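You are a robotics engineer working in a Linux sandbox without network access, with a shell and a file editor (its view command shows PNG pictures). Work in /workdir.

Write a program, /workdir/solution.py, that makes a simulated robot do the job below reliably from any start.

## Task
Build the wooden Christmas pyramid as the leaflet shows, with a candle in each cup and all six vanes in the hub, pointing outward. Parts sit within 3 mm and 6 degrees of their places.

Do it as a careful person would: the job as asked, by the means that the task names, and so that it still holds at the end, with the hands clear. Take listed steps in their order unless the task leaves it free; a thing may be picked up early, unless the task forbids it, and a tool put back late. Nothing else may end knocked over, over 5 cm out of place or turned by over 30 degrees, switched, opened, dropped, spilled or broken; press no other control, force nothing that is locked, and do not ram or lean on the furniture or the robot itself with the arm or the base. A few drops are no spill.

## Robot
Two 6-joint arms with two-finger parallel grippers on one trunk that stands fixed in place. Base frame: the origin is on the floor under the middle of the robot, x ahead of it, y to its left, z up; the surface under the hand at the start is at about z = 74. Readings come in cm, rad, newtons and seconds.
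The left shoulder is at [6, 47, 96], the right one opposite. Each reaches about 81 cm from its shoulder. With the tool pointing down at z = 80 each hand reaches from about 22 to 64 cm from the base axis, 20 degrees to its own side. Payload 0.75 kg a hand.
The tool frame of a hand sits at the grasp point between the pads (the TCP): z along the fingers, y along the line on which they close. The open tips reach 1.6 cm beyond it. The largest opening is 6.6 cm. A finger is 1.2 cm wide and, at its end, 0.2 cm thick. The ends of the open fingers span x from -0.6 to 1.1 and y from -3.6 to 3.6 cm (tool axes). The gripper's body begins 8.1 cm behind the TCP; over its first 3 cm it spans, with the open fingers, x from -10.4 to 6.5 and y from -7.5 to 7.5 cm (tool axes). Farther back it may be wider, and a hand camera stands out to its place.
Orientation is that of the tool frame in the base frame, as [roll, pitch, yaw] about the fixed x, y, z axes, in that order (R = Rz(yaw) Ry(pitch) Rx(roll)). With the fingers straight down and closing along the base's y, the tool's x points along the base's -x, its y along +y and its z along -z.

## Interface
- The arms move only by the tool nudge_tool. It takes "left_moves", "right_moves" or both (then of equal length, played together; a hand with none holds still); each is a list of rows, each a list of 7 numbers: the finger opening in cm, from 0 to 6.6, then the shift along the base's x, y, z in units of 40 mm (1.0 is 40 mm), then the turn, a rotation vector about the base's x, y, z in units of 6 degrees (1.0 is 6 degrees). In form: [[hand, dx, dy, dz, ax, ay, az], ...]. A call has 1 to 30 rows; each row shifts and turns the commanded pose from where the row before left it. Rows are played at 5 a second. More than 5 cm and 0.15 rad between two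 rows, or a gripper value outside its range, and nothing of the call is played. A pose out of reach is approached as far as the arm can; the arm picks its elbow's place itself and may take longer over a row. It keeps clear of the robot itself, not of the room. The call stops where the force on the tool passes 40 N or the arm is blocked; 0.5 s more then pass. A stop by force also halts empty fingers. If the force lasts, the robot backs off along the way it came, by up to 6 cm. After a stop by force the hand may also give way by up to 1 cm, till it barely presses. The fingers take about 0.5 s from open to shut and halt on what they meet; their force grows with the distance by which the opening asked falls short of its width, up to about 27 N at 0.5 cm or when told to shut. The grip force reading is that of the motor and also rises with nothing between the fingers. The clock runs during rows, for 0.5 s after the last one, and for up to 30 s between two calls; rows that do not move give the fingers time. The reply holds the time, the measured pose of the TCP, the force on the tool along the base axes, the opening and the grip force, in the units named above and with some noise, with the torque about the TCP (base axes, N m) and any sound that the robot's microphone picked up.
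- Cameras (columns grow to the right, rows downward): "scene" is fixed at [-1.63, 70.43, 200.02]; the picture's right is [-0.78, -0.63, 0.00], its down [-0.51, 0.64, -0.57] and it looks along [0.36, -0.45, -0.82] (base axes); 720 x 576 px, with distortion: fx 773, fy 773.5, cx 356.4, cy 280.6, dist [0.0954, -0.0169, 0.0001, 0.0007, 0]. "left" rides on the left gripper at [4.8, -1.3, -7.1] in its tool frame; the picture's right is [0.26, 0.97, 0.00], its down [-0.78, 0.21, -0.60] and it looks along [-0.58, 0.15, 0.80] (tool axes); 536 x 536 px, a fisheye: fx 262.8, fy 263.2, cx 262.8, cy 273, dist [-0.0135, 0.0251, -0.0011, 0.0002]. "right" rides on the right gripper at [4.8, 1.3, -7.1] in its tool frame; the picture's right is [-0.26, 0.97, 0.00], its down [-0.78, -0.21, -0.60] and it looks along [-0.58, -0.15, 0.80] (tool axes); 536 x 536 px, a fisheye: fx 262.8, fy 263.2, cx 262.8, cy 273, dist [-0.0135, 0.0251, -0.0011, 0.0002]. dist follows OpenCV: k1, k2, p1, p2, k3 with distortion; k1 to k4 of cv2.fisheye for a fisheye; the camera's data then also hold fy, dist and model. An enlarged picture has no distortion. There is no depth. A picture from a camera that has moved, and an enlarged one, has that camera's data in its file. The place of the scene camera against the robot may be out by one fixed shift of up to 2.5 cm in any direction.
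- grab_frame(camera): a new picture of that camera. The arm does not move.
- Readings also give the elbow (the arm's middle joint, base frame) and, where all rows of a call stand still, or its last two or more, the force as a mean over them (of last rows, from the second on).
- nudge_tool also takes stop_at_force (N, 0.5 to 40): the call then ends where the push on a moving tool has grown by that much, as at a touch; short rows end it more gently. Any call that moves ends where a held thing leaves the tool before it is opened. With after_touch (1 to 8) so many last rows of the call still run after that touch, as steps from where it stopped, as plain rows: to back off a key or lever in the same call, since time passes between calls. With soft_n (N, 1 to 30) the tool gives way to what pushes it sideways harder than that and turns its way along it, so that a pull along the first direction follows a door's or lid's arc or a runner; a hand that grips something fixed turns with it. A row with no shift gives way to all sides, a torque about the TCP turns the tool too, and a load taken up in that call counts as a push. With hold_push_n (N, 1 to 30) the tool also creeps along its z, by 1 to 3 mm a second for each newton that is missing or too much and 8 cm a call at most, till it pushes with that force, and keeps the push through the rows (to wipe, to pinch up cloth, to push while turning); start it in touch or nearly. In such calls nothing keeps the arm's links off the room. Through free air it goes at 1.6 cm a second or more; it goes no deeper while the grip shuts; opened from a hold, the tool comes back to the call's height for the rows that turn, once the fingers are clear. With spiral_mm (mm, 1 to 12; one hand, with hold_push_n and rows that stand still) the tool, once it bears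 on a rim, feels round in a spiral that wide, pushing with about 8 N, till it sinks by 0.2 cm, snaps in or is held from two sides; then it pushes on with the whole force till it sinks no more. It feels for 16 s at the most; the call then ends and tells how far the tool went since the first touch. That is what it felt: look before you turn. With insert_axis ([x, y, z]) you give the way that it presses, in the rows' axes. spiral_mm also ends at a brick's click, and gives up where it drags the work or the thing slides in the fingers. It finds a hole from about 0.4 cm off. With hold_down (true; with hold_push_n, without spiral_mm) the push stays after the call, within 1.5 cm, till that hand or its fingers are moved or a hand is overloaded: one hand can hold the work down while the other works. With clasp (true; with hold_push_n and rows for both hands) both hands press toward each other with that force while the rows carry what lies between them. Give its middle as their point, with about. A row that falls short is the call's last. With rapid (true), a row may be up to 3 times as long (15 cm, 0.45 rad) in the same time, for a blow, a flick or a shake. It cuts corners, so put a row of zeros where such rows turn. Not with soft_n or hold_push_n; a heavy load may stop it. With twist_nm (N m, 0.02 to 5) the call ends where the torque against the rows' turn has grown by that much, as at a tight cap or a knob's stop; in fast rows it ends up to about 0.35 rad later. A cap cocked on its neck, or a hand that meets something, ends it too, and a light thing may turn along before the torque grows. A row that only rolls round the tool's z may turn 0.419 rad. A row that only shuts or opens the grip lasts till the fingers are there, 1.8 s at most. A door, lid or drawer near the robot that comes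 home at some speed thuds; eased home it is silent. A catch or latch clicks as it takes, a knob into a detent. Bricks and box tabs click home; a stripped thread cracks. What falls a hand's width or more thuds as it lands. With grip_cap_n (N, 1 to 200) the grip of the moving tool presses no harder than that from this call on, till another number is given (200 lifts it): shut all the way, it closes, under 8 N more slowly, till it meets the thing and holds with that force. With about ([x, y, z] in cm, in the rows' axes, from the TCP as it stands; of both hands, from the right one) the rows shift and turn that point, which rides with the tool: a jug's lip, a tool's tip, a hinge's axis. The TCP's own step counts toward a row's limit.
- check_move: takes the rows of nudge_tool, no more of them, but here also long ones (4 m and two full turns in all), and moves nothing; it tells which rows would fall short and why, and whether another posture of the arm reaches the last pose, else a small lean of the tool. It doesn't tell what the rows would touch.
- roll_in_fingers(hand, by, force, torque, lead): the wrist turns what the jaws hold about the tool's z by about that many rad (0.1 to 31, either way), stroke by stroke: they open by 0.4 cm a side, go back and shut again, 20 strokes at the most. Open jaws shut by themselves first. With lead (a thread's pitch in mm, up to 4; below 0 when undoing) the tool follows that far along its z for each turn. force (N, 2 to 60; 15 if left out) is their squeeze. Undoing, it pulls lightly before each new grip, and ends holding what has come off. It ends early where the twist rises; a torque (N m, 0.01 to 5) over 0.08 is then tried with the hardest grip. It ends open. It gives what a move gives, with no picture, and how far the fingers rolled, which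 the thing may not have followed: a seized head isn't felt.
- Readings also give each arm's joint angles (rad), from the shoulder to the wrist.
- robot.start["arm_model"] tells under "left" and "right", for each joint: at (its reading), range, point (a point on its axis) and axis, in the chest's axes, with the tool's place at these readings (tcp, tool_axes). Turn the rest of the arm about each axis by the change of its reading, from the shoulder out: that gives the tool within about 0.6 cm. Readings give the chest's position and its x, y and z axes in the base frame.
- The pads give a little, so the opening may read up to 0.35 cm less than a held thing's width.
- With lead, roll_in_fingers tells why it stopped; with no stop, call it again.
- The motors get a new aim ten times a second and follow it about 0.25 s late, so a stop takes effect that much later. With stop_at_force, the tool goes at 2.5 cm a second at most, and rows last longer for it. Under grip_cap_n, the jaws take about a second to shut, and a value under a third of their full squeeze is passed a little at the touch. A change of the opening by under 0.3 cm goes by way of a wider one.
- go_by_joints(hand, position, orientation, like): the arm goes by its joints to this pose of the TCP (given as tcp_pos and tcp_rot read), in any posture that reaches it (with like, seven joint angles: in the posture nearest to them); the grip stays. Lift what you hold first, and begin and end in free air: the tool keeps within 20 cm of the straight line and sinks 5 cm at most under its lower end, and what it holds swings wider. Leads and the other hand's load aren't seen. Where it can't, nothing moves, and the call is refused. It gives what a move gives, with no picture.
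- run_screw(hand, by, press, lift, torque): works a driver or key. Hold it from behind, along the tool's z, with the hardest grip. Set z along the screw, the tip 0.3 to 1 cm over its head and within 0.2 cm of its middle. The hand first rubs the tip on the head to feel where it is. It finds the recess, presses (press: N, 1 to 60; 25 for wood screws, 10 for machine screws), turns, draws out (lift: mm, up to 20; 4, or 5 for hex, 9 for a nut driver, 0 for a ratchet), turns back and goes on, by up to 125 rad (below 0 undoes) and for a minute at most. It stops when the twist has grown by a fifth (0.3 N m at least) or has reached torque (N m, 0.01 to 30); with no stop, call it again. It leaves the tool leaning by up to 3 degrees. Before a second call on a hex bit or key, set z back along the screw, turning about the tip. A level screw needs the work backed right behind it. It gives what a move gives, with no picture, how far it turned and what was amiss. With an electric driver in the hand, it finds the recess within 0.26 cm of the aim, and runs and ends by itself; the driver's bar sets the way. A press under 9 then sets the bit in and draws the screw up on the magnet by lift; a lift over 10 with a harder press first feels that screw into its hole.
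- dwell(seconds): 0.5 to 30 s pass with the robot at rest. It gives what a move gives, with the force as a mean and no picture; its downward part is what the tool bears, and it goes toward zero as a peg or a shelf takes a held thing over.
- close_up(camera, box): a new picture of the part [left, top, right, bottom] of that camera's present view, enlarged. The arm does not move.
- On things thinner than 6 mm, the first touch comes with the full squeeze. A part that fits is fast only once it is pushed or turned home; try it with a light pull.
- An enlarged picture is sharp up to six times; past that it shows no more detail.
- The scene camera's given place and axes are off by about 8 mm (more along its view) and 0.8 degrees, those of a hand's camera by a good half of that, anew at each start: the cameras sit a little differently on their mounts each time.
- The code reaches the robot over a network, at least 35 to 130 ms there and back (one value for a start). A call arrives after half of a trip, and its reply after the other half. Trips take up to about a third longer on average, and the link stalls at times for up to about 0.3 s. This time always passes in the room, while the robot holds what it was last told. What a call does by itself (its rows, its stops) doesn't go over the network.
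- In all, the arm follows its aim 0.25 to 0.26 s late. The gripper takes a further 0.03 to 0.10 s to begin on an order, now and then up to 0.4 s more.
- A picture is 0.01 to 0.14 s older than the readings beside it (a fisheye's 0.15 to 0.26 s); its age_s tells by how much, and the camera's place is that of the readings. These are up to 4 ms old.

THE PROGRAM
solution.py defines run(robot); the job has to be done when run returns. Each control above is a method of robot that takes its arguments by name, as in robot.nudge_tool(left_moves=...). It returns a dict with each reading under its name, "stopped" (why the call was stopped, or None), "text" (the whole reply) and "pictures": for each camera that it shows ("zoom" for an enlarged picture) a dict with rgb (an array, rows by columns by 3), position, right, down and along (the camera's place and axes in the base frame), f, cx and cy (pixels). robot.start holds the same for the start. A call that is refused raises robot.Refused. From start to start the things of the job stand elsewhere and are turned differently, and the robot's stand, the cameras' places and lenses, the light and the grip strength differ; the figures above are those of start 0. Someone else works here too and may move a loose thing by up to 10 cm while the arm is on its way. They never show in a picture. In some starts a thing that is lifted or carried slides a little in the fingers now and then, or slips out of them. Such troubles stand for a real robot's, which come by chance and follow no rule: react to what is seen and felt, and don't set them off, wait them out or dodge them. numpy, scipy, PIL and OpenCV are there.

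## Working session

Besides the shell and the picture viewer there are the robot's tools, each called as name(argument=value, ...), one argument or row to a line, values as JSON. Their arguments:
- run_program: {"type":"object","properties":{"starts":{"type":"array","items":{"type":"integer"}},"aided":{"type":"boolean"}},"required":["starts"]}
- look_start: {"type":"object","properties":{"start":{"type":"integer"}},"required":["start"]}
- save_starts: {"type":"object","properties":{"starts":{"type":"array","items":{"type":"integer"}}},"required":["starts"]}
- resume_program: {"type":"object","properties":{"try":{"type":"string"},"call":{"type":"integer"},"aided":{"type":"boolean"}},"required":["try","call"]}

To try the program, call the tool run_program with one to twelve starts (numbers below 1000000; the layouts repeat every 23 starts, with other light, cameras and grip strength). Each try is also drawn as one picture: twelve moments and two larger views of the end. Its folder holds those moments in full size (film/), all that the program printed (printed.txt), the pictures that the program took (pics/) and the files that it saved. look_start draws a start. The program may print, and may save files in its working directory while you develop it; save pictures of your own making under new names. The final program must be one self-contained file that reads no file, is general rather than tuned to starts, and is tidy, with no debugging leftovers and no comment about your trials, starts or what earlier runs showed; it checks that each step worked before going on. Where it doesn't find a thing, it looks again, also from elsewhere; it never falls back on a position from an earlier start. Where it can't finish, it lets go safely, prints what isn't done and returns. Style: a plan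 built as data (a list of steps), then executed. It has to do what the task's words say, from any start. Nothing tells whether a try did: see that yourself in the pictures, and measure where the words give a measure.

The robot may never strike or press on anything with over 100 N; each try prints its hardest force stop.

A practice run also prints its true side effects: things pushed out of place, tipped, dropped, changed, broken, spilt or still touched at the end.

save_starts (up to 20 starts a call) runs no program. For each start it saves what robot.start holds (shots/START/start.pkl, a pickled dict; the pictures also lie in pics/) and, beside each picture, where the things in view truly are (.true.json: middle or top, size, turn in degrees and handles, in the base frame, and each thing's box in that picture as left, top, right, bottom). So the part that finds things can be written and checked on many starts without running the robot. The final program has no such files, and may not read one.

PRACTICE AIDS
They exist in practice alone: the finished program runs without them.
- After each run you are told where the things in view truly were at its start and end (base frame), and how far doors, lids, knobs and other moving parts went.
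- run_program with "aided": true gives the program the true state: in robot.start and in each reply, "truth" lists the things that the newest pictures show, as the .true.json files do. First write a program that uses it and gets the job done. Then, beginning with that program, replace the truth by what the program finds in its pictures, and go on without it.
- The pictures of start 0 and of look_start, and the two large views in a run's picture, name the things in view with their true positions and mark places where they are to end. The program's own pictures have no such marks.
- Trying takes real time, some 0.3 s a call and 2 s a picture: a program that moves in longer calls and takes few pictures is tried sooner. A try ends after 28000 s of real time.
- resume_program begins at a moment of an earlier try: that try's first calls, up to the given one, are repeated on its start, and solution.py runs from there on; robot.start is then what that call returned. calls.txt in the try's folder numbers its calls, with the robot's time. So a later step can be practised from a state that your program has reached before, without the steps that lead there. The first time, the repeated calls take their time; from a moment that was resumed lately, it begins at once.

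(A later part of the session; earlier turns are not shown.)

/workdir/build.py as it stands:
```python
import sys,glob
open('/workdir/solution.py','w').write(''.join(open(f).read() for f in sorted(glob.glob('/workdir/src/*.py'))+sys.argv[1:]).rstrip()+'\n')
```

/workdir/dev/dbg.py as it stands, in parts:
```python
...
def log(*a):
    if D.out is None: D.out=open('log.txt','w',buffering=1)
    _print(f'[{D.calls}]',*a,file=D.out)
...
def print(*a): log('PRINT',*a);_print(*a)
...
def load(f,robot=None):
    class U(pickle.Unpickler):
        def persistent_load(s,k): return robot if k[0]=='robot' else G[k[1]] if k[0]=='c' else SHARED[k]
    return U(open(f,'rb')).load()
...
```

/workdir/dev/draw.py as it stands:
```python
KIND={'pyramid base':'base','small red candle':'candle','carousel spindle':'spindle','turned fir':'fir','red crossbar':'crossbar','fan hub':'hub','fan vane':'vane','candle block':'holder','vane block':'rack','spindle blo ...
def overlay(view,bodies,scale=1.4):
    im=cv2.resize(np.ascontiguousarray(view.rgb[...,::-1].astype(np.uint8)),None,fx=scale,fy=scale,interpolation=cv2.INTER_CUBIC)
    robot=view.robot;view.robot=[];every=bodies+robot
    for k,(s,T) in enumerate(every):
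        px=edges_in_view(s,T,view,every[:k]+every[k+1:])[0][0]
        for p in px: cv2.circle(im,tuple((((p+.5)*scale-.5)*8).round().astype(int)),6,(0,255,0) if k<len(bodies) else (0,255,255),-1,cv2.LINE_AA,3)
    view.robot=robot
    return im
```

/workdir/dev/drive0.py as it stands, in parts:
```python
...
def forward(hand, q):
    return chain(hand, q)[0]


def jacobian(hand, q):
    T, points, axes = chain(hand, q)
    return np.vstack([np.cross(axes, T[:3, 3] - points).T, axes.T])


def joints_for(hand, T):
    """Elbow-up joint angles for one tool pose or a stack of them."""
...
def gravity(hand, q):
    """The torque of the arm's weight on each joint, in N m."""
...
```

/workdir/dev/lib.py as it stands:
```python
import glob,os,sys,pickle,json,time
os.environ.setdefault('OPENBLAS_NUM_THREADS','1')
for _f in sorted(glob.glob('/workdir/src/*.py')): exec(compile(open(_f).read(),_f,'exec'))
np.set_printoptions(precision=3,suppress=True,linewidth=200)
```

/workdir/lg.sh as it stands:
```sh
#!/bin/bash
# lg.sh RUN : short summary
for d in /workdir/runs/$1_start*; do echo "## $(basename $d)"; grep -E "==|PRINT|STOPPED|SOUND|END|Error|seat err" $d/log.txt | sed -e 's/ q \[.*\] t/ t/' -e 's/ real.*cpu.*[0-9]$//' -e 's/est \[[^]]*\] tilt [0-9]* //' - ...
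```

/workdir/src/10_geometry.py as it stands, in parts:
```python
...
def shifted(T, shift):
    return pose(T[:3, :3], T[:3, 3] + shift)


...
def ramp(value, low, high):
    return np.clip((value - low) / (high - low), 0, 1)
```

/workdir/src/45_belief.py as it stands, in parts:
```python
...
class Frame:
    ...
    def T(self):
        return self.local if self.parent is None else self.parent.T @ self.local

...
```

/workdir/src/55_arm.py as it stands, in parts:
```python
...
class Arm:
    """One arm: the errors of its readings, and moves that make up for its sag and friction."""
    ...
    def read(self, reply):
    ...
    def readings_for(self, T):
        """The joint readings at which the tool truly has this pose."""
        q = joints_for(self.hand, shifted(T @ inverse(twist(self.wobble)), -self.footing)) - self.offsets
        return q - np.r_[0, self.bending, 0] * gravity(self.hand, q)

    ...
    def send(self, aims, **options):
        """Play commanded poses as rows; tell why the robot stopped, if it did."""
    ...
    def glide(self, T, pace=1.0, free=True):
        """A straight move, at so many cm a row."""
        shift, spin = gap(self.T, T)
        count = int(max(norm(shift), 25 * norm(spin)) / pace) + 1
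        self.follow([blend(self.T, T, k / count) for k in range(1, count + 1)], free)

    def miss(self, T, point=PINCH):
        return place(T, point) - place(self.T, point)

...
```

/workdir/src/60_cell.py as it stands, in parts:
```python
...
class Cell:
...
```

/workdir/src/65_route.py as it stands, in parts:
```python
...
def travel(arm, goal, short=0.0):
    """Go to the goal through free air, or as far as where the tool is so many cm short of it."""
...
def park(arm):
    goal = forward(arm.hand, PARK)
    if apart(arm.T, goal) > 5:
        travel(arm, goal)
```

run_program(
  starts=[14,0,22],
  aided=true,
)

```text
start 14: the program ran to its end; ended at 968 s after 720 calls; force stops 0; side effects: none; picture: runs/020_start14/film.png
truly, at the start (base frame, cm): pyramid base middle [40.2, 11.8, 83.0], turned -74.0 degrees; small red candle middle [30.1, 44.4, 78.1], turned -83.0 degrees; small red candle middle [30.6, 40.4, 78.1], turned -83.0 degrees; small red candle middle [31.1, 36.5, 78.1], turned -83.0 degrees; small red candle middle [31.6, 32.5, 78.1], turned -83.0 degrees; carousel spindle middle [61.9, 51.2, 83.4], turned 171.0 degrees; turned fir middle [42.2, 47.6, 78.0], turned -52.0 degrees; red crossbar middle [59.2, 19.0, 74.6], turned 99.0 degrees; fan hub middle [55.9, -9.1, 76.6], turned -85.0 degrees; fan vane middle [44.4, -7.6, 75.0], turned -12.0 degrees; fan vane middle [32.3, -45.8, 75.0], turned -96.0 degrees; fan vane middle [35.4, -17.4, 76.6], turned 3.0 degrees; fan vane middle [47.2, -19.3, 75.0], turned 23.0 degrees; fan vane middle [57.7, -29.2, 75.0], turned 20.0 degrees; fan vane middle [44.0, -36.3, 75.0], turned -34.0 degrees; vane block middle [31.4, -20.2, 75.3], turned -87.0 degrees
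truly, at the end (base frame, cm): pyramid base middle [40.1, 11.8, 83.0], turned -74.0 degrees; small red candle middle [44.7, 19.8, 79.8], turned -120.0 degrees; small red candle middle [35.6, 3.8, 79.8], turned 135.0 degrees; small red candle middle [32.1, 16.3, 79.8], turned -165.0 degrees; small red candle middle [48.2, 7.3, 79.8], turned 29.0 degrees; carousel spindle middle [40.1, 11.8, 86.1], turned 90.0 degrees; turned fir middle [40.1, 11.7, 82.6], turned 61.0 degrees; red crossbar middle [40.1, 11.8, 91.1], turned 106.0 degrees; fan hub middle [40.0, 11.8, 95.8], turned -29.0 degrees; fan vane middle [44.4, -7.6, 75.0], turned -12.0 degrees; fan vane middle [32.3, -45.8, 75.0], turned -96.0 degrees; fan vane middle [40.1, 4.2, 95.4], turned -89.0 degrees; fan vane middle [47.2, -19.3, 75.0], turned 23.0 degrees; fan vane middle [33.4, 15.5, 95.3], turned 151.0 degrees; fan vane middle [44.0, -36.3, 75.0], turned -34.0 degrees; vane block middle [31.2, -20.3, 75.3], turned -87.0 degrees

start 0: the program ran to its end; ended at 1081 s after 795 calls; force stops 0; side effects: none; picture: runs/020_start0/film.png
truly, at the start (base frame, cm): pyramid base middle [51.9, 6.3, 83.0], turned -102.0 degrees; small red candle middle [35.3, 35.8, 78.1], turned -97.0 degrees; small red candle middle [34.8, 31.8, 78.1], turned -97.0 degrees; small red candle middle [34.3, 27.9, 78.1], turned -97.0 degrees; small red candle middle [33.8, 23.9, 78.1], turned -97.0 degrees; carousel spindle middle [43.1, 35.7, 83.4], turned -73.0 degrees; turned fir middle [60.2, 24.9, 78.0], turned -69.0 degrees; red crossbar middle [69.0, 39.8, 74.6], turned 152.0 degrees; fan hub middle [55.5, -17.7, 76.6], turned -89.0 degrees; fan vane middle [41.2, -11.1, 76.6], turned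 -2.0 degrees; fan vane middle [41.1, -16.1, 76.6], turned -2.0 degrees; fan vane middle [58.9, -28.5, 75.0], turned 35.0 degrees; fan vane middle [31.7, -28.4, 75.9], turned -62.0 degrees; fan vane middle [47.2, -30.5, 75.0], turned -23.0 degrees; fan vane middle [46.9, -46.0, 75.0], turned 50.0 degrees; candle block middle [34.6, 29.9, 75.0], turned -97.0 degrees
truly, at the end (base frame, cm): pyramid base middle [51.9, 6.3, 83.0], turned -102.0 degrees; small red candle middle [59.7, 11.3, 79.8], turned -57.0 degrees; small red candle middle [44.2, 1.3, 79.8], turned 122.0 degrees; small red candle middle [46.9, 14.0, 79.8], turned -178.0 degrees; small red candle middle [56.9, -1.4, 79.8], turned -148.0 degrees; carousel spindle middle [51.9, 6.3, 86.1], turned 111.0 degrees; turned fir middle [52.0, 6.3, 82.6], turned -5.0 degrees; red crossbar middle [51.9, 6.3, 91.1], turned 78.0 degrees; fan hub middle [51.7, 6.3, 95.8], turned -132.0 degrees; fan vane middle [41.0, -11.2, 76.6], turned -2.0 degrees; fan vane middle [46.7, 0.7, 95.4], turned -132.0 degrees; fan vane middle [58.9, -28.5, 75.0], turned 35.0 degrees; fan vane middle [31.6, -28.5, 75.9], turned -63.0 degrees; fan vane middle [47.2, -30.5, 75.0], turned -23.0 degrees; fan vane middle [49.4, 13.6, 95.3], turned 108.0 degrees; vane block middle [36.5, -23.5, 75.3], turned -92.0 degrees

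start 22: the program ran to its end; ended at 1214 s after 967 calls; force stops 0; side effects: pyr bridge is still touched; picture: runs/020_start22/film.png
truly, at the start (base frame, cm): pyramid base middle [51.4, 0.7, 83.0], turned -93.0 degrees; small red candle middle [33.3, 27.8, 78.1], turned -95.0 degrees; small red candle middle [32.9, 23.8, 78.1], turned -95.0 degrees; small red candle middle [32.6, 19.9, 78.1], turned -95.0 degrees; small red candle middle [32.2, 15.9, 78.1], turned -95.0 degrees; carousel spindle middle [47.0, 20.4, 83.9], turned -72.0 degrees; turned fir middle [41.5, 42.7, 78.0], turned 41.0 degrees; red crossbar middle [66.5, 22.6, 74.6], turned 86.0 degrees; fan hub middle [62.7, -29.6, 76.6], turned 7.0 degrees; fan vane middle [32.7, -46.7, 75.0], turned -93.0 degrees; fan vane middle [34.1, -9.5, 75.0], turned -139.0 degrees; fan vane middle [31.2, 4.6, 75.0], turned 76.0 degrees; fan vane middle [62.9, -17.8, 75.0], turned -21.0 degrees; fan vane middle [41.2, -36.5, 76.6], turned 0.0 degrees; fan vane middle [54.3, -44.0, 75.0], turned 144.0 degrees; vane block middle [37.0, -29.0, 75.3], turned -90.0 degrees
truly, at the end (base frame, cm): pyramid base middle [51.4, 0.7, 83.0], turned -93.0 degrees; small red candle middle [58.3, 6.8, 79.8], turned -2.0 degrees; small red candle middle [44.5, -5.4, 79.8], turned 162.0 degrees; small red candle middle [45.3, 7.6, 79.8], turned -78.0 degrees; small red candle middle [57.5, -6.2, 79.8], turned -107.0 degrees; carousel spindle middle [51.5, 0.7, 86.1], turned 38.0 degrees; turned fir middle [51.5, 0.7, 82.6], turned -87.0 degrees; red crossbar middle [50.4, 1.2, 96.6], turned 87.0 degrees; fan hub middle [62.7, -29.6, 76.6], turned 7.0 degrees; fan vane middle [32.7, -46.7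, 75.0], turned -93.0 degrees; fan vane middle [34.1, -9.5, 75.0], turned -139.0 degrees; fan vane middle [31.2, 4.6, 75.0], turned 76.0 degrees; fan vane middle [62.9, -17.8, 75.0], turned -21.0 degrees; fan vane middle [41.2, -36.5, 76.6], turned 0.0 degrees; fan vane middle [54.3, -44.0, 75.0], turned 144.0 degrees; candle block middle [32.6, 21.7, 75.0], turned -95.0 degrees
setback: the candle has moved
setback: the fir does not go in
setback: the crossbar does not go in
setback: the crossbar does not go in
```

```bash
cd /workdir; ./lg.sh 020 | grep -v -E "candle"
```

```text
## 020_start0
[311] == pick spindle left w 1.0 tilt 26 camup t 448.7
[328] == seat spindle left w 1.0 tilt 44 camup t 474.9
[450] -> spindle TRUE [51.9, 6.3, 86.1] yaw 110.0 tilt 0 seat err [-0.24 0.05 0.06] tilt 0.1
[450] == pick fir left w 2.6 tilt 40 t 605.8
[468] == seat fir left w 2.6 tilt 40 t 635.3
[511] -> fir TRUE [52.0, 6.3, 82.6] yaw -5.0 tilt 0 seat err [-0.35 -0.82 0.06] tilt 0.1
[511] == pick crossbar left w 2.6 tilt 36 camup t 694.6
[533] == seat crossbar left w 2.6 tilt 36 camup t 729.2
[600] -> crossbar TRUE [51.9, 6.3, 91.1] yaw 78.0 tilt 0 seat err [-0.27 -0.2 0. ] tilt 0.0
[600] == pick hub right w 2.2 tilt 56 t 805.0
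[618] == seat hub right w 2.2 tilt 56 t 834.0
[659] -> hub TRUE [51.9, 6.3, 95.8] yaw -132.0 tilt 0 seat err [ -0.02 -0.13 -11.06] tilt 0.0
[659] == pick vane right w 1.2 tilt 42 t 886.7
[677] == seat vane right w 1.2 tilt 40 t 917.2
[716] -> vane TRUE [46.7, 0.6, 95.2] yaw -132.0 tilt 5 seat err [0.46 0.15 0.52] tilt 2.4
[716] == pick vane right w 0.26 tilt 27 camup skew 22 t 966.3
[737] == pass vane right w 0.26 tilt 74 skew 22 t 999.1
[761] == seat vane left w 1.2 tilt 19 camup t 1032.9
[795] -> vane TRUE [49.4, 13.6, 95.3] yaw 108.0 tilt 4 seat err [0.45 0.32 0.55] tilt 3.0
[795] END undone 4
## 020_start14
[270] == pick spindle left w 1.0 tilt 22 t 385.2
[288] == seat spindle left w 1.0 tilt 15 t 414.9
[368] -> spindle TRUE [40.2, 11.8, 86.1] yaw 89.0 tilt 0 seat err [ 0.17 0.01 -0.2 ] tilt 0.1
[368] == pick fir left w 2.6 tilt 30 t 501.7
[386] == seat fir left w 2.6 tilt 30 t 529.8
[431] -> fir TRUE [40.2, 11.7, 82.6] yaw 60.0 tilt 0 seat err [ 0.83 -0.03 -1.01] tilt 0.7
[431] == pick crossbar left w 2.6 tilt 24 t 592.9
[447] == seat crossbar left w 2.6 tilt 24 t 621.7
[503] -> crossbar TRUE [40.2, 11.8, 91.1] yaw 106.0 tilt 0 seat err [0.43 0.3 0.13] tilt 0.1
[503] == pick hub right w 2.2 tilt 42 t 682.0
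[518] == seat hub right w 2.2 tilt 41 t 705.7
[562] -> hub TRUE [40.1, 11.8, 95.8] yaw -29.0 tilt 0 seat err [ 0.11 -0.12 -10.64] tilt 0.1
[562] == pick vane right w 1.2 tilt 42 camup t 758.4
[580] == seat vane right w 1.2 tilt 40 camup t 784.9
[620] -> vane TRUE [40.2, 4.0, 95.1] yaw -89.0 tilt 5 seat err [ 0.48 -0.29 0.64] tilt 2.7
[620] == pick vane right w 0.26 tilt 34 skew 22 t 833.3
[640] == pass vane right w 0.26 tilt 66 camup skew 22 t 863.2
[665] == seat vane left w 1.2 tilt 2 t 898.3
[720] -> vane TRUE [33.4, 15.5, 95.3] yaw 151.0 tilt 4 seat err [ 0.56 -0.04 0.5 ] tilt 2.5
[720] END undone 4
## 020_start22
[346] == pick spindle left w 1.0 tilt 45 camup t 475.2
[364] == seat spindle left w 1.0 tilt 45 camup t 505.3
[435] -> spindle TRUE [51.4, 0.7, 86.1] yaw 34.0 tilt 0 seat err [ 0.18 -0.34 -0.3 ] tilt 0.1
[435] == pick fir left w 2.6 tilt 50 camup t 602.0
[450] == seat fir left w 2.6 tilt 50 camup t 629.6
[612] PRINT setback: the fir does not go in
[612] == seat fir left w 2.6 tilt 50 camup t 796.6
[661] -> fir TRUE [51.5, 0.7, 82.6] yaw -87.0 tilt 0 seat err [ 0.07 -0.77 0.11] tilt 0.3
[661] == pick crossbar left w 2.6 tilt 50 skew 46 t 864.7
[682] == pass crossbar left w 2.6 tilt 73 skew 46 t 903.7
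[705] == seat crossbar right w 2.6 tilt 48 t 937.9
[845] PRINT setback: the crossbar does not go in
[845] == seat crossbar right w 2.6 tilt 48 t 1085.9
[967] PRINT setback: the crossbar does not go in
[967] END undone 8
```

```bash
cd /workdir; cat > rg.sh <<'E'
#!/bin/bash
# rg.sh RUN_START from to [width]
awk -F'[][]' -v a=$2 -v b=$3 '$2+0>=a && $2+0<=b' /workdir/runs/${1/_/_start}/log.txt | sed -e 's/  */ /g' -e 's/look [0-9]* /look /' | cut -c1-${4:-130}
E
chmod +x rg.sh; ./rg.sh 020_22 450 520; echo; ./rg.sh 020_22 705 770; cat > /tmp/r.py <<'E'
exec(open('/workdir/dev/lib.py').read())
def moves(run):
    f=open(f'/workdir/runs/{run}/moves.pkl','rb');out=[]
    while True:
        try: out.append(pickle.load(f))
        except EOFError: return out
np.set_printoptions(precision=1,formatter={'float':lambda v:'%5.1f'%v})
for c,h,a,q0,qt,q1,aim0,sent,w0,w1,t in moves(sys.argv[1]):
    if int(sys.argv[2])<=c<=int(sys.argv[3]):
        J=jacobian(h,q1);tau=J[:3].T@w1[:3]/100+J[3:].T@w1[3:]
        print(c,'want',(qt-q0)*1e3,'cmd',(joints_for(h,sent)-joints_for(h,aim0))*1e3,'got',(q1-q0)*1e3,'off',-tau*Arm.GIVE*1e3)
E
cp /tmp/r.py dev/mv.py
```

```text
[450] look l fir:96/1.4mm/0.2d
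[450] -> fir est [41.48 42.95 81.37] tilt 0 TRUE [41.4, 42.7, 81.4] yaw 45.0 tilt 0
[450] == seat fir left w 2.6 tilt 50 camup skew 0 q [ 1. 0.86 1.14 -1.01 0.83 -1.59] t 629.6 real 494 cpu 23
[453] look l bas:79/0.8mm/0.1d
[457] settle 1 [-0.32 1.05 1.65]
[459] look l bas:76/0.7mm/0.0d fir:96/0.0mm/0.0d spi:-
[461] look r bas:86/0.6mm/0.1d fir:97/0.7mm/0.1d spi:87/0.6mm/0.3d
[462] settle 1 [ 0.19 1.24 -1.35]
[464] look l bas:77/0.1mm/0.0d fir:96/0.0mm/0.0d spi:-
[466] look r bas:85/0.0mm/0.0d fir:96/0.3mm/0.1d spi:73/3.0mm/1.8d
[470] settle 4 [ 0.48 -0.56 -1.18]
[472] look l bas:75/0.1mm/0.0d fir:96/0.0mm/0.0d spi:-
[474] look r bas:85/0.4mm/0.1d fir:94/0.4mm/0.1d spi:78/0.3mm/0.2d
[484] settle 10 [-0.21 -0.19 -5.01]
[485] went [-0.3 -0.7 -6.1] miss [0.2 0.1 2.6] F [ 1.9 -3.1 1.5]
[486] went [ 1.2 -0.4 -1. ] miss [-0.9 0.5 -2.5] F [ 5.8 -9.6 4.3]
[487] went [-0.4 0.6 0. ] miss [-0.5 -0.1 -3.5] F [-5.7 7.9 -1.2]
[487] lower 18.15 -> 17.44 (16.80) False
[490] settle 3 [0.1 0.03 1.92]
[492] look l bas:77/0.2mm/0.0d fir:96/0.0mm/0.0d spi:-
[494] look r bas:87/0.1mm/0.0d fir:95/0.1mm/0.1d spi:-
[504] settle 10 [ 0.7 -2.38 2.37]
[505] went [ 1.7 -2.9 0.3] miss [-1.2 1.1 -3.7] F [ 1.6 -1.8 3.5]
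[506] went [-0.8 1.5 -0.2] miss [-0.4 -0.4 -3.3] F [-3.3 4.7 2.9]
[506] lower 17.41 -> 17.42 (16.80) False
[507] settle 1 [1.01 0.43 1.91]
[509] look l bas:77/0.2mm/0.0d fir:96/0.0mm/0.1d spi:-
[511] look r bas:84/0.1mm/0.1d fir:97/0.4mm/0.1d spi:82/2.0mm/1.2d
[513] settle 2 [-0.73 0.32 0.49]
[515] look l bas:82/0.2mm/0.1d fir:96/0.0mm/0.0d spi:-
[517] look r bas:85/0.1mm/0.0d fir:96/0.1mm/0.0d spi:83/0.4mm/0.1d

[705] look r cro:97/0.4mm/0.1d
[705] -> crossbar est [ 41.52 -18.59 98.59] tilt 28 TRUE [41.2, -18.7, 98.6] yaw 100.0 tilt 28
[705] == seat crossbar right w 2.6 tilt 48 skew 0 q [ 0.59 0.75 1.1 0.85 0.91 -1.34] t 937.9 real 772 cpu 32
[709] look r bas:80/0.3mm/0.1d
[712] settle 1 [-0.33 -0.18 -0.38]
[714] look r bas:- cro:79/0.1mm/0.1d spi:-
[716] look l bas:87/0.9mm/0.0d cro:76/0.5mm/0.1d spi:83/0.7mm/0.6d
[717] settle 1 [-0.01 0.06 -0.78]
[719] look r bas:- cro:83/0.0mm/0.0d spi:-
[721] look l bas:84/0.1mm/0.0d cro:67/0.2mm/0.1d spi:71/2.5mm/1.6d
[723] settle 2 [0.22 0.64 1.45]
[725] look r bas:- cro:82/0.0mm/0.1d spi:-
[727] look l bas:86/0.2mm/0.0d cro:68/0.1mm/0.1d spi:75/1.6mm/0.9d
[737] settle 10 [ 0.22 -0.31 -0.59]
[738] went [ 0.1 0. -1.2] miss [ 0.1 -0.3 -2.3] F [1.9 1.6 2.9]
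[739] went [ 0.2 0.1 -0.4] miss [-0.1 -0.4 -3. ] F [1.7 0.4 1.7]
[740] went [ 0.6 -0.6 -1.3] miss [-0.7 0.1 -2.1] F [1.4 0.7 2.5]
[741] went [ 0. 1.2 -0.1] miss [-0.7 -1.1 -3.4] F [3. 3.1 3.6]
[742] went [-1.2 -1.2 0.4] miss [ 0.5 0.1 -3.7] F [-8.8 -6.1 -1.9]
[742] lower 5.81 -> 5.55 (4.90) False
[743] settle 1 [0.76 0.04 1.39]
[745] look r bas:- cro:87/0.1mm/0.1d spi:-
[747] look l bas:85/0.4mm/0.1d cro:67/0.4mm/0.0d spi:75/0.5mm/0.3d
[753] settle 6 [ 0.3 -0.01 -0.24]
[754] went [ 0.2 0. -1. ] miss [ 0. -0.1 -2.5] F [2.1 2. 1.5]
[755] went [-0.5 -0. -2. ] miss [ 0.5 -0. -1.5] F [3.4 1.3 2.9]
[756] went [0.2 0.9 0.1] miss [ 0.3 -0.9 -3.6] F [3.2 2.3 4. ]
[757] went [-0.9 -0.2 -0. ] miss [ 1.2 -0.8 -3.3] F [-6.7 -3. -0.8]
[757] lower 5.77 -> 5.50 (4.90) False
[758] settle 1 [-0.04 -0.52 0.64]
[760] look r bas:- cro:84/0.0mm/0.0d spi:-
[762] look l bas:84/0.4mm/0.1d cro:66/0.4mm/0.1d spi:74/0.5mm/0.2d
[764] settle 2 [-0.23 0.07 -0.56]
[765] went [ 0.3 0.3 -1. ] miss [-0.4 -0.2 -2.5] F [1.9 1.2 2.1]
[766] went [-0.8 -0.1 -1.7] miss [ 0.4 -0.1 -1.7] F [3.3 2.3 1.8]
[767] went [-0. 0.3 -0.1] miss [ 0.4 -0.5 -3.4] F [1.2 0.9 2.9]
[768] went [-0.1 0.2 0. ] miss [ 0.5 -0.7 -3.4] F [1.3 0.7 2.2]
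[768] lower 5.81 -> 5.54 (4.90) False
[770] settle 2 [ 0.45 -0.49 -2.19]
```

```bash
cd /workdir; cat > sh.py <<'E'
import sys,cv2,numpy as np
run=sys.argv[1].replace('_','_start');cols=int(sys.argv[2]);size=int(sys.argv[3])
ims=[cv2.resize(cv2.imread(f'/workdir/runs/{run}/o/{n}.jpg'),(size,size),interpolation=cv2.INTER_AREA) for n in sys.argv[4:]]
ims+=[0*ims[0]]*(-len(ims)%cols)
cv2.imwrite('/workdir/m.png',np.vstack([np.hstack(ims[i:i+cols]) for i in range(0,len(ims),cols)]))
E
python3 sh.py 020_22 3 400 459 461 466 714 716 721; python3 dev/mv.py 020_start22 475 486 | sed 's/  */ /g';python3 dev/mv.py 020_start22 728 741 | sed 's/  */ /g'
```

```text
475 want [ -0.3 3.5 11.8 -7.5 -13.4 3.9] cmd [ -3.1 16.9 23.8 -9.9 -15.4 13.1] got [ -0.4 0.5 18.5 -14.3 -18.7 17.0] off [ -3.6 4.4 3.9 3.8 7.1 0.0]
476 want [ 0.2 2.9 -6.7 6.8 5.3 -13.1] cmd [ 1.8 1.4 -19.4 9.5 7.0 -21.5] got [ 0.5 0.8 -7.0 3.1 6.5 -16.0] off [ 10.8 -2.0 -6.9 -3.6 -31.0 -0.3]
477 want [ -0.3 2.1 0.3 3.7 -1.2 2.9] cmd [ -1.9 1.1 10.1 1.8 -4.6 10.4] got [ -0.3 0.6 0.0 9.0 -3.3 0.0] off [ 5.9 0.8 -2.1 1.7 -13.5 1.8]
478 want [ 0.0 1.5 0.4 -5.3 2.2 2.9] cmd [ 1.3 0.7 0.1 -8.0 5.1 1.4] got [ -0.0 13.6 -18.9 -3.0 19.4 -3.0] off [ 5.4 -1.8 -4.4 -4.9 -19.0 -1.9]
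479 want [ 0.1 -12.2 19.3 -2.3 -17.2 5.8] cmd [ 0.2 -32.5 23.3 -1.1 -20.3 3.5] got [ 0.2 -13.2 30.1 -7.3 -32.4 5.0] off [-16.7 -0.2 6.2 -0.6 34.6 0.5]
480 want [ -0.1 1.1 -10.8 5.0 15.2 0.8] cmd [ -0.6 21.5 -24.5 7.8 18.4 -0.3] got [ -0.1 -0.5 -14.2 7.5 19.2 0.0] off [ 9.2 -3.3 -7.1 -3.9 -27.8 1.3]
481 want [ 0.0 1.5 3.4 -2.5 -4.0 0.8] cmd [ 0.3 0.8 16.7 -6.2 -6.0 0.4] got [ 0.1 0.4 -3.0 -2.5 0.7 2.0] off [ -4.5 3.2 2.7 1.9 4.9 1.1]
482 want [ -0.1 1.1 6.4 0.0 -4.6 -1.2] cmd [ -0.6 0.6 4.0 2.6 -2.5 -8.8] got [ -0.2 0.8 15.6 -3.9 -13.8 -2.0] off [ 0.3 3.6 3.5 4.4 6.6 -1.2]
483 want [ 0.1 0.3 -9.2 3.9 9.1 0.8] cmd [ 0.9 -6.7 -22.3 4.4 11.2 8.6] got [ 0.2 -0.6 -2.9 7.0 8.4 -2.0] off [ 3.8 -4.2 -4.9 -3.8 -12.3 2.3]
484 want [ -0.1 1.0 -6.2 -3.1 0.7 2.8] cmd [ -0.6 7.2 -3.9 -6.5 -0.2 2.2] got [ -0.1 0.3 -20.6 -0.9 11.3 0.0] off [ -0.9 -0.1 -1.4 -2.2 -7.1 0.8]
485 want [ 0.1 1.2 8.3 -0.5 -6.6 -1.3] cmd [ 0.6 1.0 22.6 1.9 -8.7 -11.7] got [ 0.1 -0.2 19.2 -2.0 -13.7 -1.0] off [ -3.4 1.8 2.9 1.0 9.4 -1.7]
486 want [ -0.0 -0.5 13.2 -5.4 -9.0 16.3] cmd [ -0.5 -17.6 24.0 -8.2 -16.0 25.6] got [ 0.1 -4.5 17.9 -14.0 -18.5 15.0] off [-12.5 5.1 8.8 6.8 31.1 2.2]
728 want [ 5.9 -7.3 24.7 5.5 -18.7 -11.5] cmd [ 6.0 -6.7 34.3 4.9 -19.2 -18.2] got [ 4.9 -7.4 30.1 10.8 -23.9 -20.0] off [ 11.0 -1.2 3.9 -0.4 21.2 -1.2]
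729 want [ 1.0 0.1 -5.4 -5.3 5.2 8.5] cmd [ 0.5 11.1 -18.1 -8.0 6.9 15.4] got [ 1.3 -0.4 -0.5 -5.8 0.8 7.0] off [ -0.6 -3.8 -4.2 5.6 -7.8 1.1]
730 want [ -0.3 0.5 -5.0 0.5 4.3 1.5] cmd [ -5.2 4.7 -2.7 4.1 2.2 0.8] got [ 0.7 0.5 -11.6 -1.2 12.1 9.0] off [ -1.5 -2.9 -5.7 7.4 -16.3 1.0]
731 want [ -1.0 -0.0 6.6 1.8 -7.7 -7.5] cmd [ -3.1 -5.2 19.3 2.1 -9.5 -14.2] got [ -0.6 -0.2 3.0 1.1 -7.9 -9.0] off [ 4.5 1.1 4.3 -4.3 14.6 0.6]
732 want [ -0.4 0.2 3.6 0.6 0.2 1.5] cmd [ 1.9 2.2 1.8 -0.6 2.4 9.8] got [ -0.1 -0.7 8.7 0.1 -4.9 2.0] off [ 6.1 -1.3 2.6 0.0 14.3 1.2]
733 want [ -0.3 0.8 -5.1 0.6 5.1 -0.5] cmd [ 0.1 7.4 -17.9 0.1 4.6 -6.9] got [ 0.1 -0.1 0.1 0.0 1.2 0.0] off [ -7.9 -2.0 -4.8 4.5 -15.7 1.2]
734 want [ -0.5 1.0 -5.2 0.6 3.9 -0.5] cmd [ -0.7 2.0 -3.0 0.3 2.0 -0.2] got [ 0.3 1.1 -6.9 -0.0 3.6 0.0] off [-13.0 -3.3 -6.7 5.0 -21.7 1.8]
735 want [ -0.8 -0.1 1.7 0.6 0.3 -0.5] cmd [ -1.6 -11.1 15.8 0.3 -1.3 -0.2] got [ -0.2 -0.6 1.4 1.9 -1.4 0.0] off [ 7.6 1.1 4.5 -2.5 16.8 -0.5]
736 want [ -0.6 0.5 0.3 -1.3 1.7 -0.5] cmd [ 0.4 6.1 -5.4 -4.6 2.3 -0.2] got [ -0.2 0.2 -0.2 0.0 1.7 -2.0] off [ -3.1 -0.6 0.6 -2.7 3.6 -1.9]
737 want [ -0.4 0.3 0.5 -1.3 -0.0 1.5] cmd [ 0.4 -1.6 2.0 -0.7 -2.1 7.4] got [ -0.2 -0.1 0.1 0.1 0.3 0.0] off [ 0.5 0.7 0.7 -1.6 2.0 -1.6]
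738 want [ -0.2 2.1 7.0 2.3 -6.3 -5.5] cmd [ 0.6 9.0 10.7 8.0 -8.0 -15.2] got [ -0.2 -0.3 5.6 4.1 -5.3 -8.0] off [ 0.8 4.5 4.4 -5.7 6.3 -1.4]
739 want [ -0.0 3.2 4.0 -0.3 -3.3 -0.2] cmd [ 0.8 0.7 2.6 -1.8 -2.3 0.7] got [ 0.0 0.3 1.1 1.0 -2.1 -4.0] off [ 4.5 2.6 2.7 -0.9 5.1 0.3]
740 want [ -0.1 3.1 3.8 -0.8 -2.0 2.9] cmd [ -0.1 0.2 0.8 -0.8 -0.7 4.6] got [ 0.0 0.9 0.4 -5.1 -2.0 7.0] off [ 2.0 4.2 3.7 -3.7 4.9 1.2]
741 want [ -0.1 3.0 6.4 6.2 -2.8 -7.5] cmd [ -0.1 0.9 3.1 6.3 -2.8 -12.4] got [ 0.4 -1.0 6.9 12.1 -9.5 -10.0] off [ -0.5 6.0 6.6 -9.4 11.9 -0.0]
```

View /workdir/m.png

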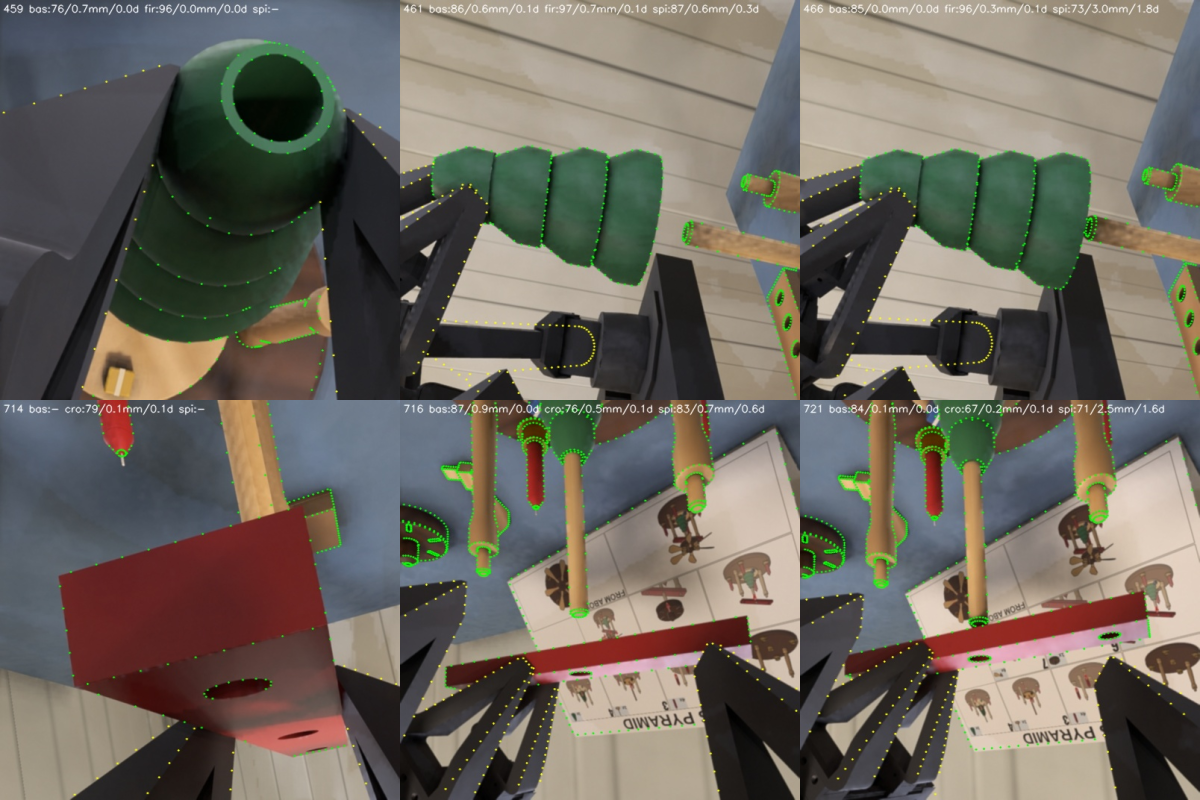

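```bash
cd /workdir; cat > dev/ctl.py <<'E'
import pickle
def run(robot):
    cell=Cell(robot);L,R=cell.arms['left'],cell.arms['right'];log=[];rng=np.random.default_rng(1)
    for arm in cell.arms.values(): arm.glide(shifted(arm.T,Z*max(0.5,103-arm.T[2,3])),2)
    park(R);arm=L;h='left'
    for pi,q0 in enumerate(([0.3,0.75,1.1,-0.85,0.91,1.3],[0.2,0.45,1.2,0.1,1.2,0.1])):
        T0=forward(h,np.array(q0));travel(arm,T0)
        for var in 'ABCDE':
            for i in range(26):
                T=shifted(T0,rng.normal(0,[.12,.12,.2]));qa=arm.q;q=arm.readings_for(T);c=q-arm.GIVE*gravity(h,q);lead=np.clip((q-qa)/.001,-1,1)*arm.PLAY
                F=lambda k:forward(h,c+k*lead)
                if var=='A': aims=[F(1),F(1)]
                if var=='B': aims=[F(.5),F(0),F(.5),F(0),F(1),F(1)]
                if var=='C': aims=[F(.5),F(0),F(.5),F(0),F(1),F(1),F(1),F(1),F(0)]
                if var=='D': aims=[F(.7),F(1),F(.7),F(1),F(.7),F(1),F(.7),F(1),F(1)]
                if var=='E': aims=[F(1)]*8
                arm.send(aims);miss=q-arm.q
                log.append((pi,var,i,qa,q,arm.q,arm.miss(T),lead))
                arm.aim=forward(h,c+(var!='C')*lead-(0.3+0.6*ramp(np.abs(miss),.006,.015))*miss)
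    pickle.dump(log,open('log.pkl','wb'))
E
python3 build.py dev/ctl.py; cat > dev/ctlan.py <<'E'
exec(open('/workdir/dev/lib.py').read())
np.set_printoptions(formatter={'float':lambda v:'%.1f'%v})
for f in sorted(glob.glob(f'/workdir/runs/{sys.argv[1]}_*/log.pkl')):
    log=pickle.load(open(f,'rb'))
    for pi in (0,1):
        for var in sorted({l[1] for l in log}):
            L=[l for l in log if l[:2]==(pi,var) and l[2]>3];e=np.array([l[5]-l[4] for l in L])*1e3;m=np.array([l[6] for l in L])*10;s=np.sign([l[7] for l in L])
            print(pi,var,'xyz',['%.2f'%v for v in np.sqrt((m**2).mean(0))],'q rms',np.sqrt((e**2).mean(0)),'over',(e*s).mean(0))
E
```

```text
(no output)
```

run_program(
  starts=[22],
  aided=true,
)

```text
start 22: the program ran to its end; ended at 532 s after 265 calls; force stops 0; side effects: none; picture: runs/021_start22/film.png
truly, at the start (base frame, cm): pyramid base middle [51.4, 0.7, 83.0], turned -93.0 degrees; small red candle middle [33.3, 27.8, 78.1], turned -95.0 degrees; small red candle middle [32.9, 23.8, 78.1], turned -95.0 degrees; small red candle middle [32.6, 19.9, 78.1], turned -95.0 degrees; small red candle middle [32.2, 15.9, 78.1], turned -95.0 degrees; carousel spindle middle [47.0, 20.4, 83.9], turned -72.0 degrees; turned fir middle [41.5, 42.7, 78.0], turned 41.0 degrees; red crossbar middle [66.5, 22.6, 74.6], turned 86.0 degrees; fan hub middle [62.7, -29.6, 76.6], turned 7.0 degrees; fan vane middle [32.7, -46.7, 75.0], turned -93.0 degrees; fan vane middle [34.1, -9.5, 75.0], turned -139.0 degrees; fan vane middle [31.2, 4.6, 75.0], turned 76.0 degrees; fan vane middle [62.9, -17.8, 75.0], turned -21.0 degrees; fan vane middle [41.2, -36.5, 76.6], turned 0.0 degrees; fan vane middle [54.3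, -44.0, 75.0], turned 144.0 degrees; vane block middle [37.0, -29.0, 75.3], turned -90.0 degrees
truly, at the end (base frame, cm): pyramid base middle [51.4, 0.7, 83.0], turned -93.0 degrees; small red candle middle [33.3, 27.8, 78.1], turned -95.0 degrees; small red candle middle [32.9, 23.8, 78.1], turned -95.0 degrees; small red candle middle [32.6, 19.9, 78.1], turned -95.0 degrees; small red candle middle [32.2, 15.9, 78.1], turned -95.0 degrees; carousel spindle middle [47.0, 20.4, 83.9], turned -72.0 degrees; turned fir middle [41.5, 42.7, 78.0], turned 41.0 degrees; red crossbar middle [66.5, 22.6, 74.6], turned 86.0 degrees; fan hub middle [62.7, -29.6, 76.6], turned 7.0 degrees; fan vane middle [32.7, -46.7, 75.0], turned -93.0 degrees; fan vane middle [34.1, -9.5, 75.0], turned -139.0 degrees; fan vane middle [31.2, 4.6, 75.0], turned 76.0 degrees; fan vane middle [62.9, -17.8, 75.0], turned -21.0 degrees; fan vane middle [41.2, -36.5, 76.6], turned 0.0 degrees; fan vane middle [54.3, -44.0, 75.0], turned 144.0 degrees; spindle block middle [52.0, 32.0, 75.0], turned -90.0 degrees
```

```bash
cd /workdir; python3 dev/ctlan.py 021
```

```text
0 A xyz ['0.63', '0.57', '2.47'] q rms [1.1 3.2 5.0 3.5 4.2 4.2] over [-0.5 -2.2 1.0 1.0 1.6 1.5]
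0 B xyz ['0.96', '0.62', '3.09'] q rms [0.9 4.0 5.4 2.7 3.6 3.9] over [-0.6 -3.1 0.9 0.2 -0.2 1.1]
0 C xyz ['0.78', '0.60', '2.87'] q rms [0.9 5.6 4.4 3.4 2.4 3.6] over [-0.3 -3.6 -1.3 1.0 0.9 0.8]
0 D xyz ['0.86', '0.71', '2.29'] q rms [0.9 4.3 5.0 3.8 4.8 5.0] over [-0.2 -2.8 0.3 0.3 0.5 -0.4]
0 E xyz ['0.74', '0.53', '2.21'] q rms [1.0 3.9 5.0 4.2 3.6 5.3] over [0.1 -3.1 0.4 1.0 1.7 1.6]
1 A xyz ['0.63', '0.72', '1.43'] q rms [1.2 3.3 4.5 2.7 3.9 2.1] over [-0.4 -2.3 0.1 0.8 1.3 -0.3]
1 B xyz ['0.71', '0.61', '1.68'] q rms [1.3 3.7 4.6 2.7 4.6 2.0] over [-0.6 -2.4 0.6 1.3 2.3 -0.2]
1 C xyz ['0.83', '0.72', '1.45'] q rms [1.2 3.0 3.7 3.2 3.9 3.9] over [-0.4 -2.0 0.1 1.7 0.8 1.0]
1 D xyz ['0.53', '0.49', '1.58'] q rms [1.2 2.1 3.8 2.9 3.8 2.2] over [-0.2 -1.3 0.9 0.2 0.3 -0.2]
1 E xyz ['0.69', '0.60', '1.66'] q rms [1.5 2.4 3.7 2.9 4.0 2.9] over [-0.1 -1.1 0.4 1.1 1.2 0.0]
```

```bash
cd /workdir; ls; ls src dev; wc -l src/*.py dev/*.py; cat b.sh lg.sh rg.sh build.py
```

```text
b.sh
build.py
dev
lay.py
lg.sh
m.png
m0.jpg
m0.png
m1.jpg
mont.py
pics
rg.sh
runs
sh.py
shots
solution.py
src
start0
dev:
ctl.py
ctlan.py
dbg.py
det.py
det2.py
draw.py
drive0.py
ed.py
fingerfit.py
fric.py
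fric2.py
geofit.py
head.py
ident.pkl
ident.py
ident2.py
kin0.py
lib.py
mv.py
plan.py
rec.py
t1.py
world0.pkl
world1.pkl
world13.pkl
world14.pkl
world19.pkl
world2.pkl
world3.pkl
world4.pkl
world6.pkl
world8.pkl

src:
00_head.py
10_geometry.py
20_shape.py
30_parts.py
35_kin.py
37_body.py
40_view.py
45_belief.py
55_arm.py
60_cell.py
65_route.py
70_search.py
72_survey.py
73_seat.py
74_grips.py
76_transfer.py
78_look.py
80_skills.py
90_run.py
    13 src/00_head.py
    85 src/10_geometry.py
   177 src/20_shape.py
    58 src/30_parts.py
    74 src/35_kin.py
    75 src/37_body.py
   110 src/40_view.py
   168 src/45_belief.py
   119 src/55_arm.py
    81 src/60_cell.py
    85 src/65_route.py
   148 src/70_search.py
    95 src/72_survey.py
    24 src/73_seat.py
    60 src/74_grips.py
   145 src/76_transfer.py
    94 src/78_look.py
   169 src/80_skills.py
    62 src/90_run.py
    20 dev/ctl.py
     8 dev/ctlan.py
   112 dev/dbg.py
    34 dev/det.py
    19 dev/det2.py
     9 dev/draw.py
   181 dev/drive0.py
     3 dev/ed.py
    46 dev/fingerfit.py
    14 dev/fric.py
     8 dev/fric2.py
   130 dev/geofit.py
     6 dev/head.py
    28 dev/ident.py
    23 dev/ident2.py
    83 dev/kin0.py
     4 dev/lib.py
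    11 dev/mv.py
    26 dev/plan.py
    17 dev/rec.py
     6 dev/t1.py
  2630 total
#!/bin/bash
cd /workdir; echo "$1" > /tmp/opt.py; shift; python3 build.py dev/draw.py dev/dbg.py "$@" /tmp/opt.py; rm -f /tmp/stop; python3 -c "exec(open('solution.py').read())"
#!/bin/bash
# lg.sh RUN : short summary
for d in /workdir/runs/$1_start*; do echo "## $(basename $d)"; grep -E "==|PRINT|STOPPED|SOUND|END|Error|seat err" $d/log.txt | sed -e 's/ q \[.*\] t/ t/' -e 's/ real.*cpu.*[0-9]$//' -e 's/est \[[^]]*\] tilt [0-9]* //' -e 's/skew 0//' -e 's/  */ /g' | cut -c1-${2:-130}; done
#!/bin/bash
# rg.sh RUN_START from to [width]
awk -F'[][]' -v a=$2 -v b=$3 '$2+0>=a && $2+0<=b' /workdir/runs/${1/_/_start}/log.txt | sed -e 's/  */ /g' -e 's/look [0-9]* /look /' | cut -c1-${4:-130}
import sys,glob
open('/workdir/solution.py','w').write(''.join(open(f).read() for f in sorted(glob.glob('/workdir/src/*.py'))+sys.argv[1:]).rstrip()+'\n')
```

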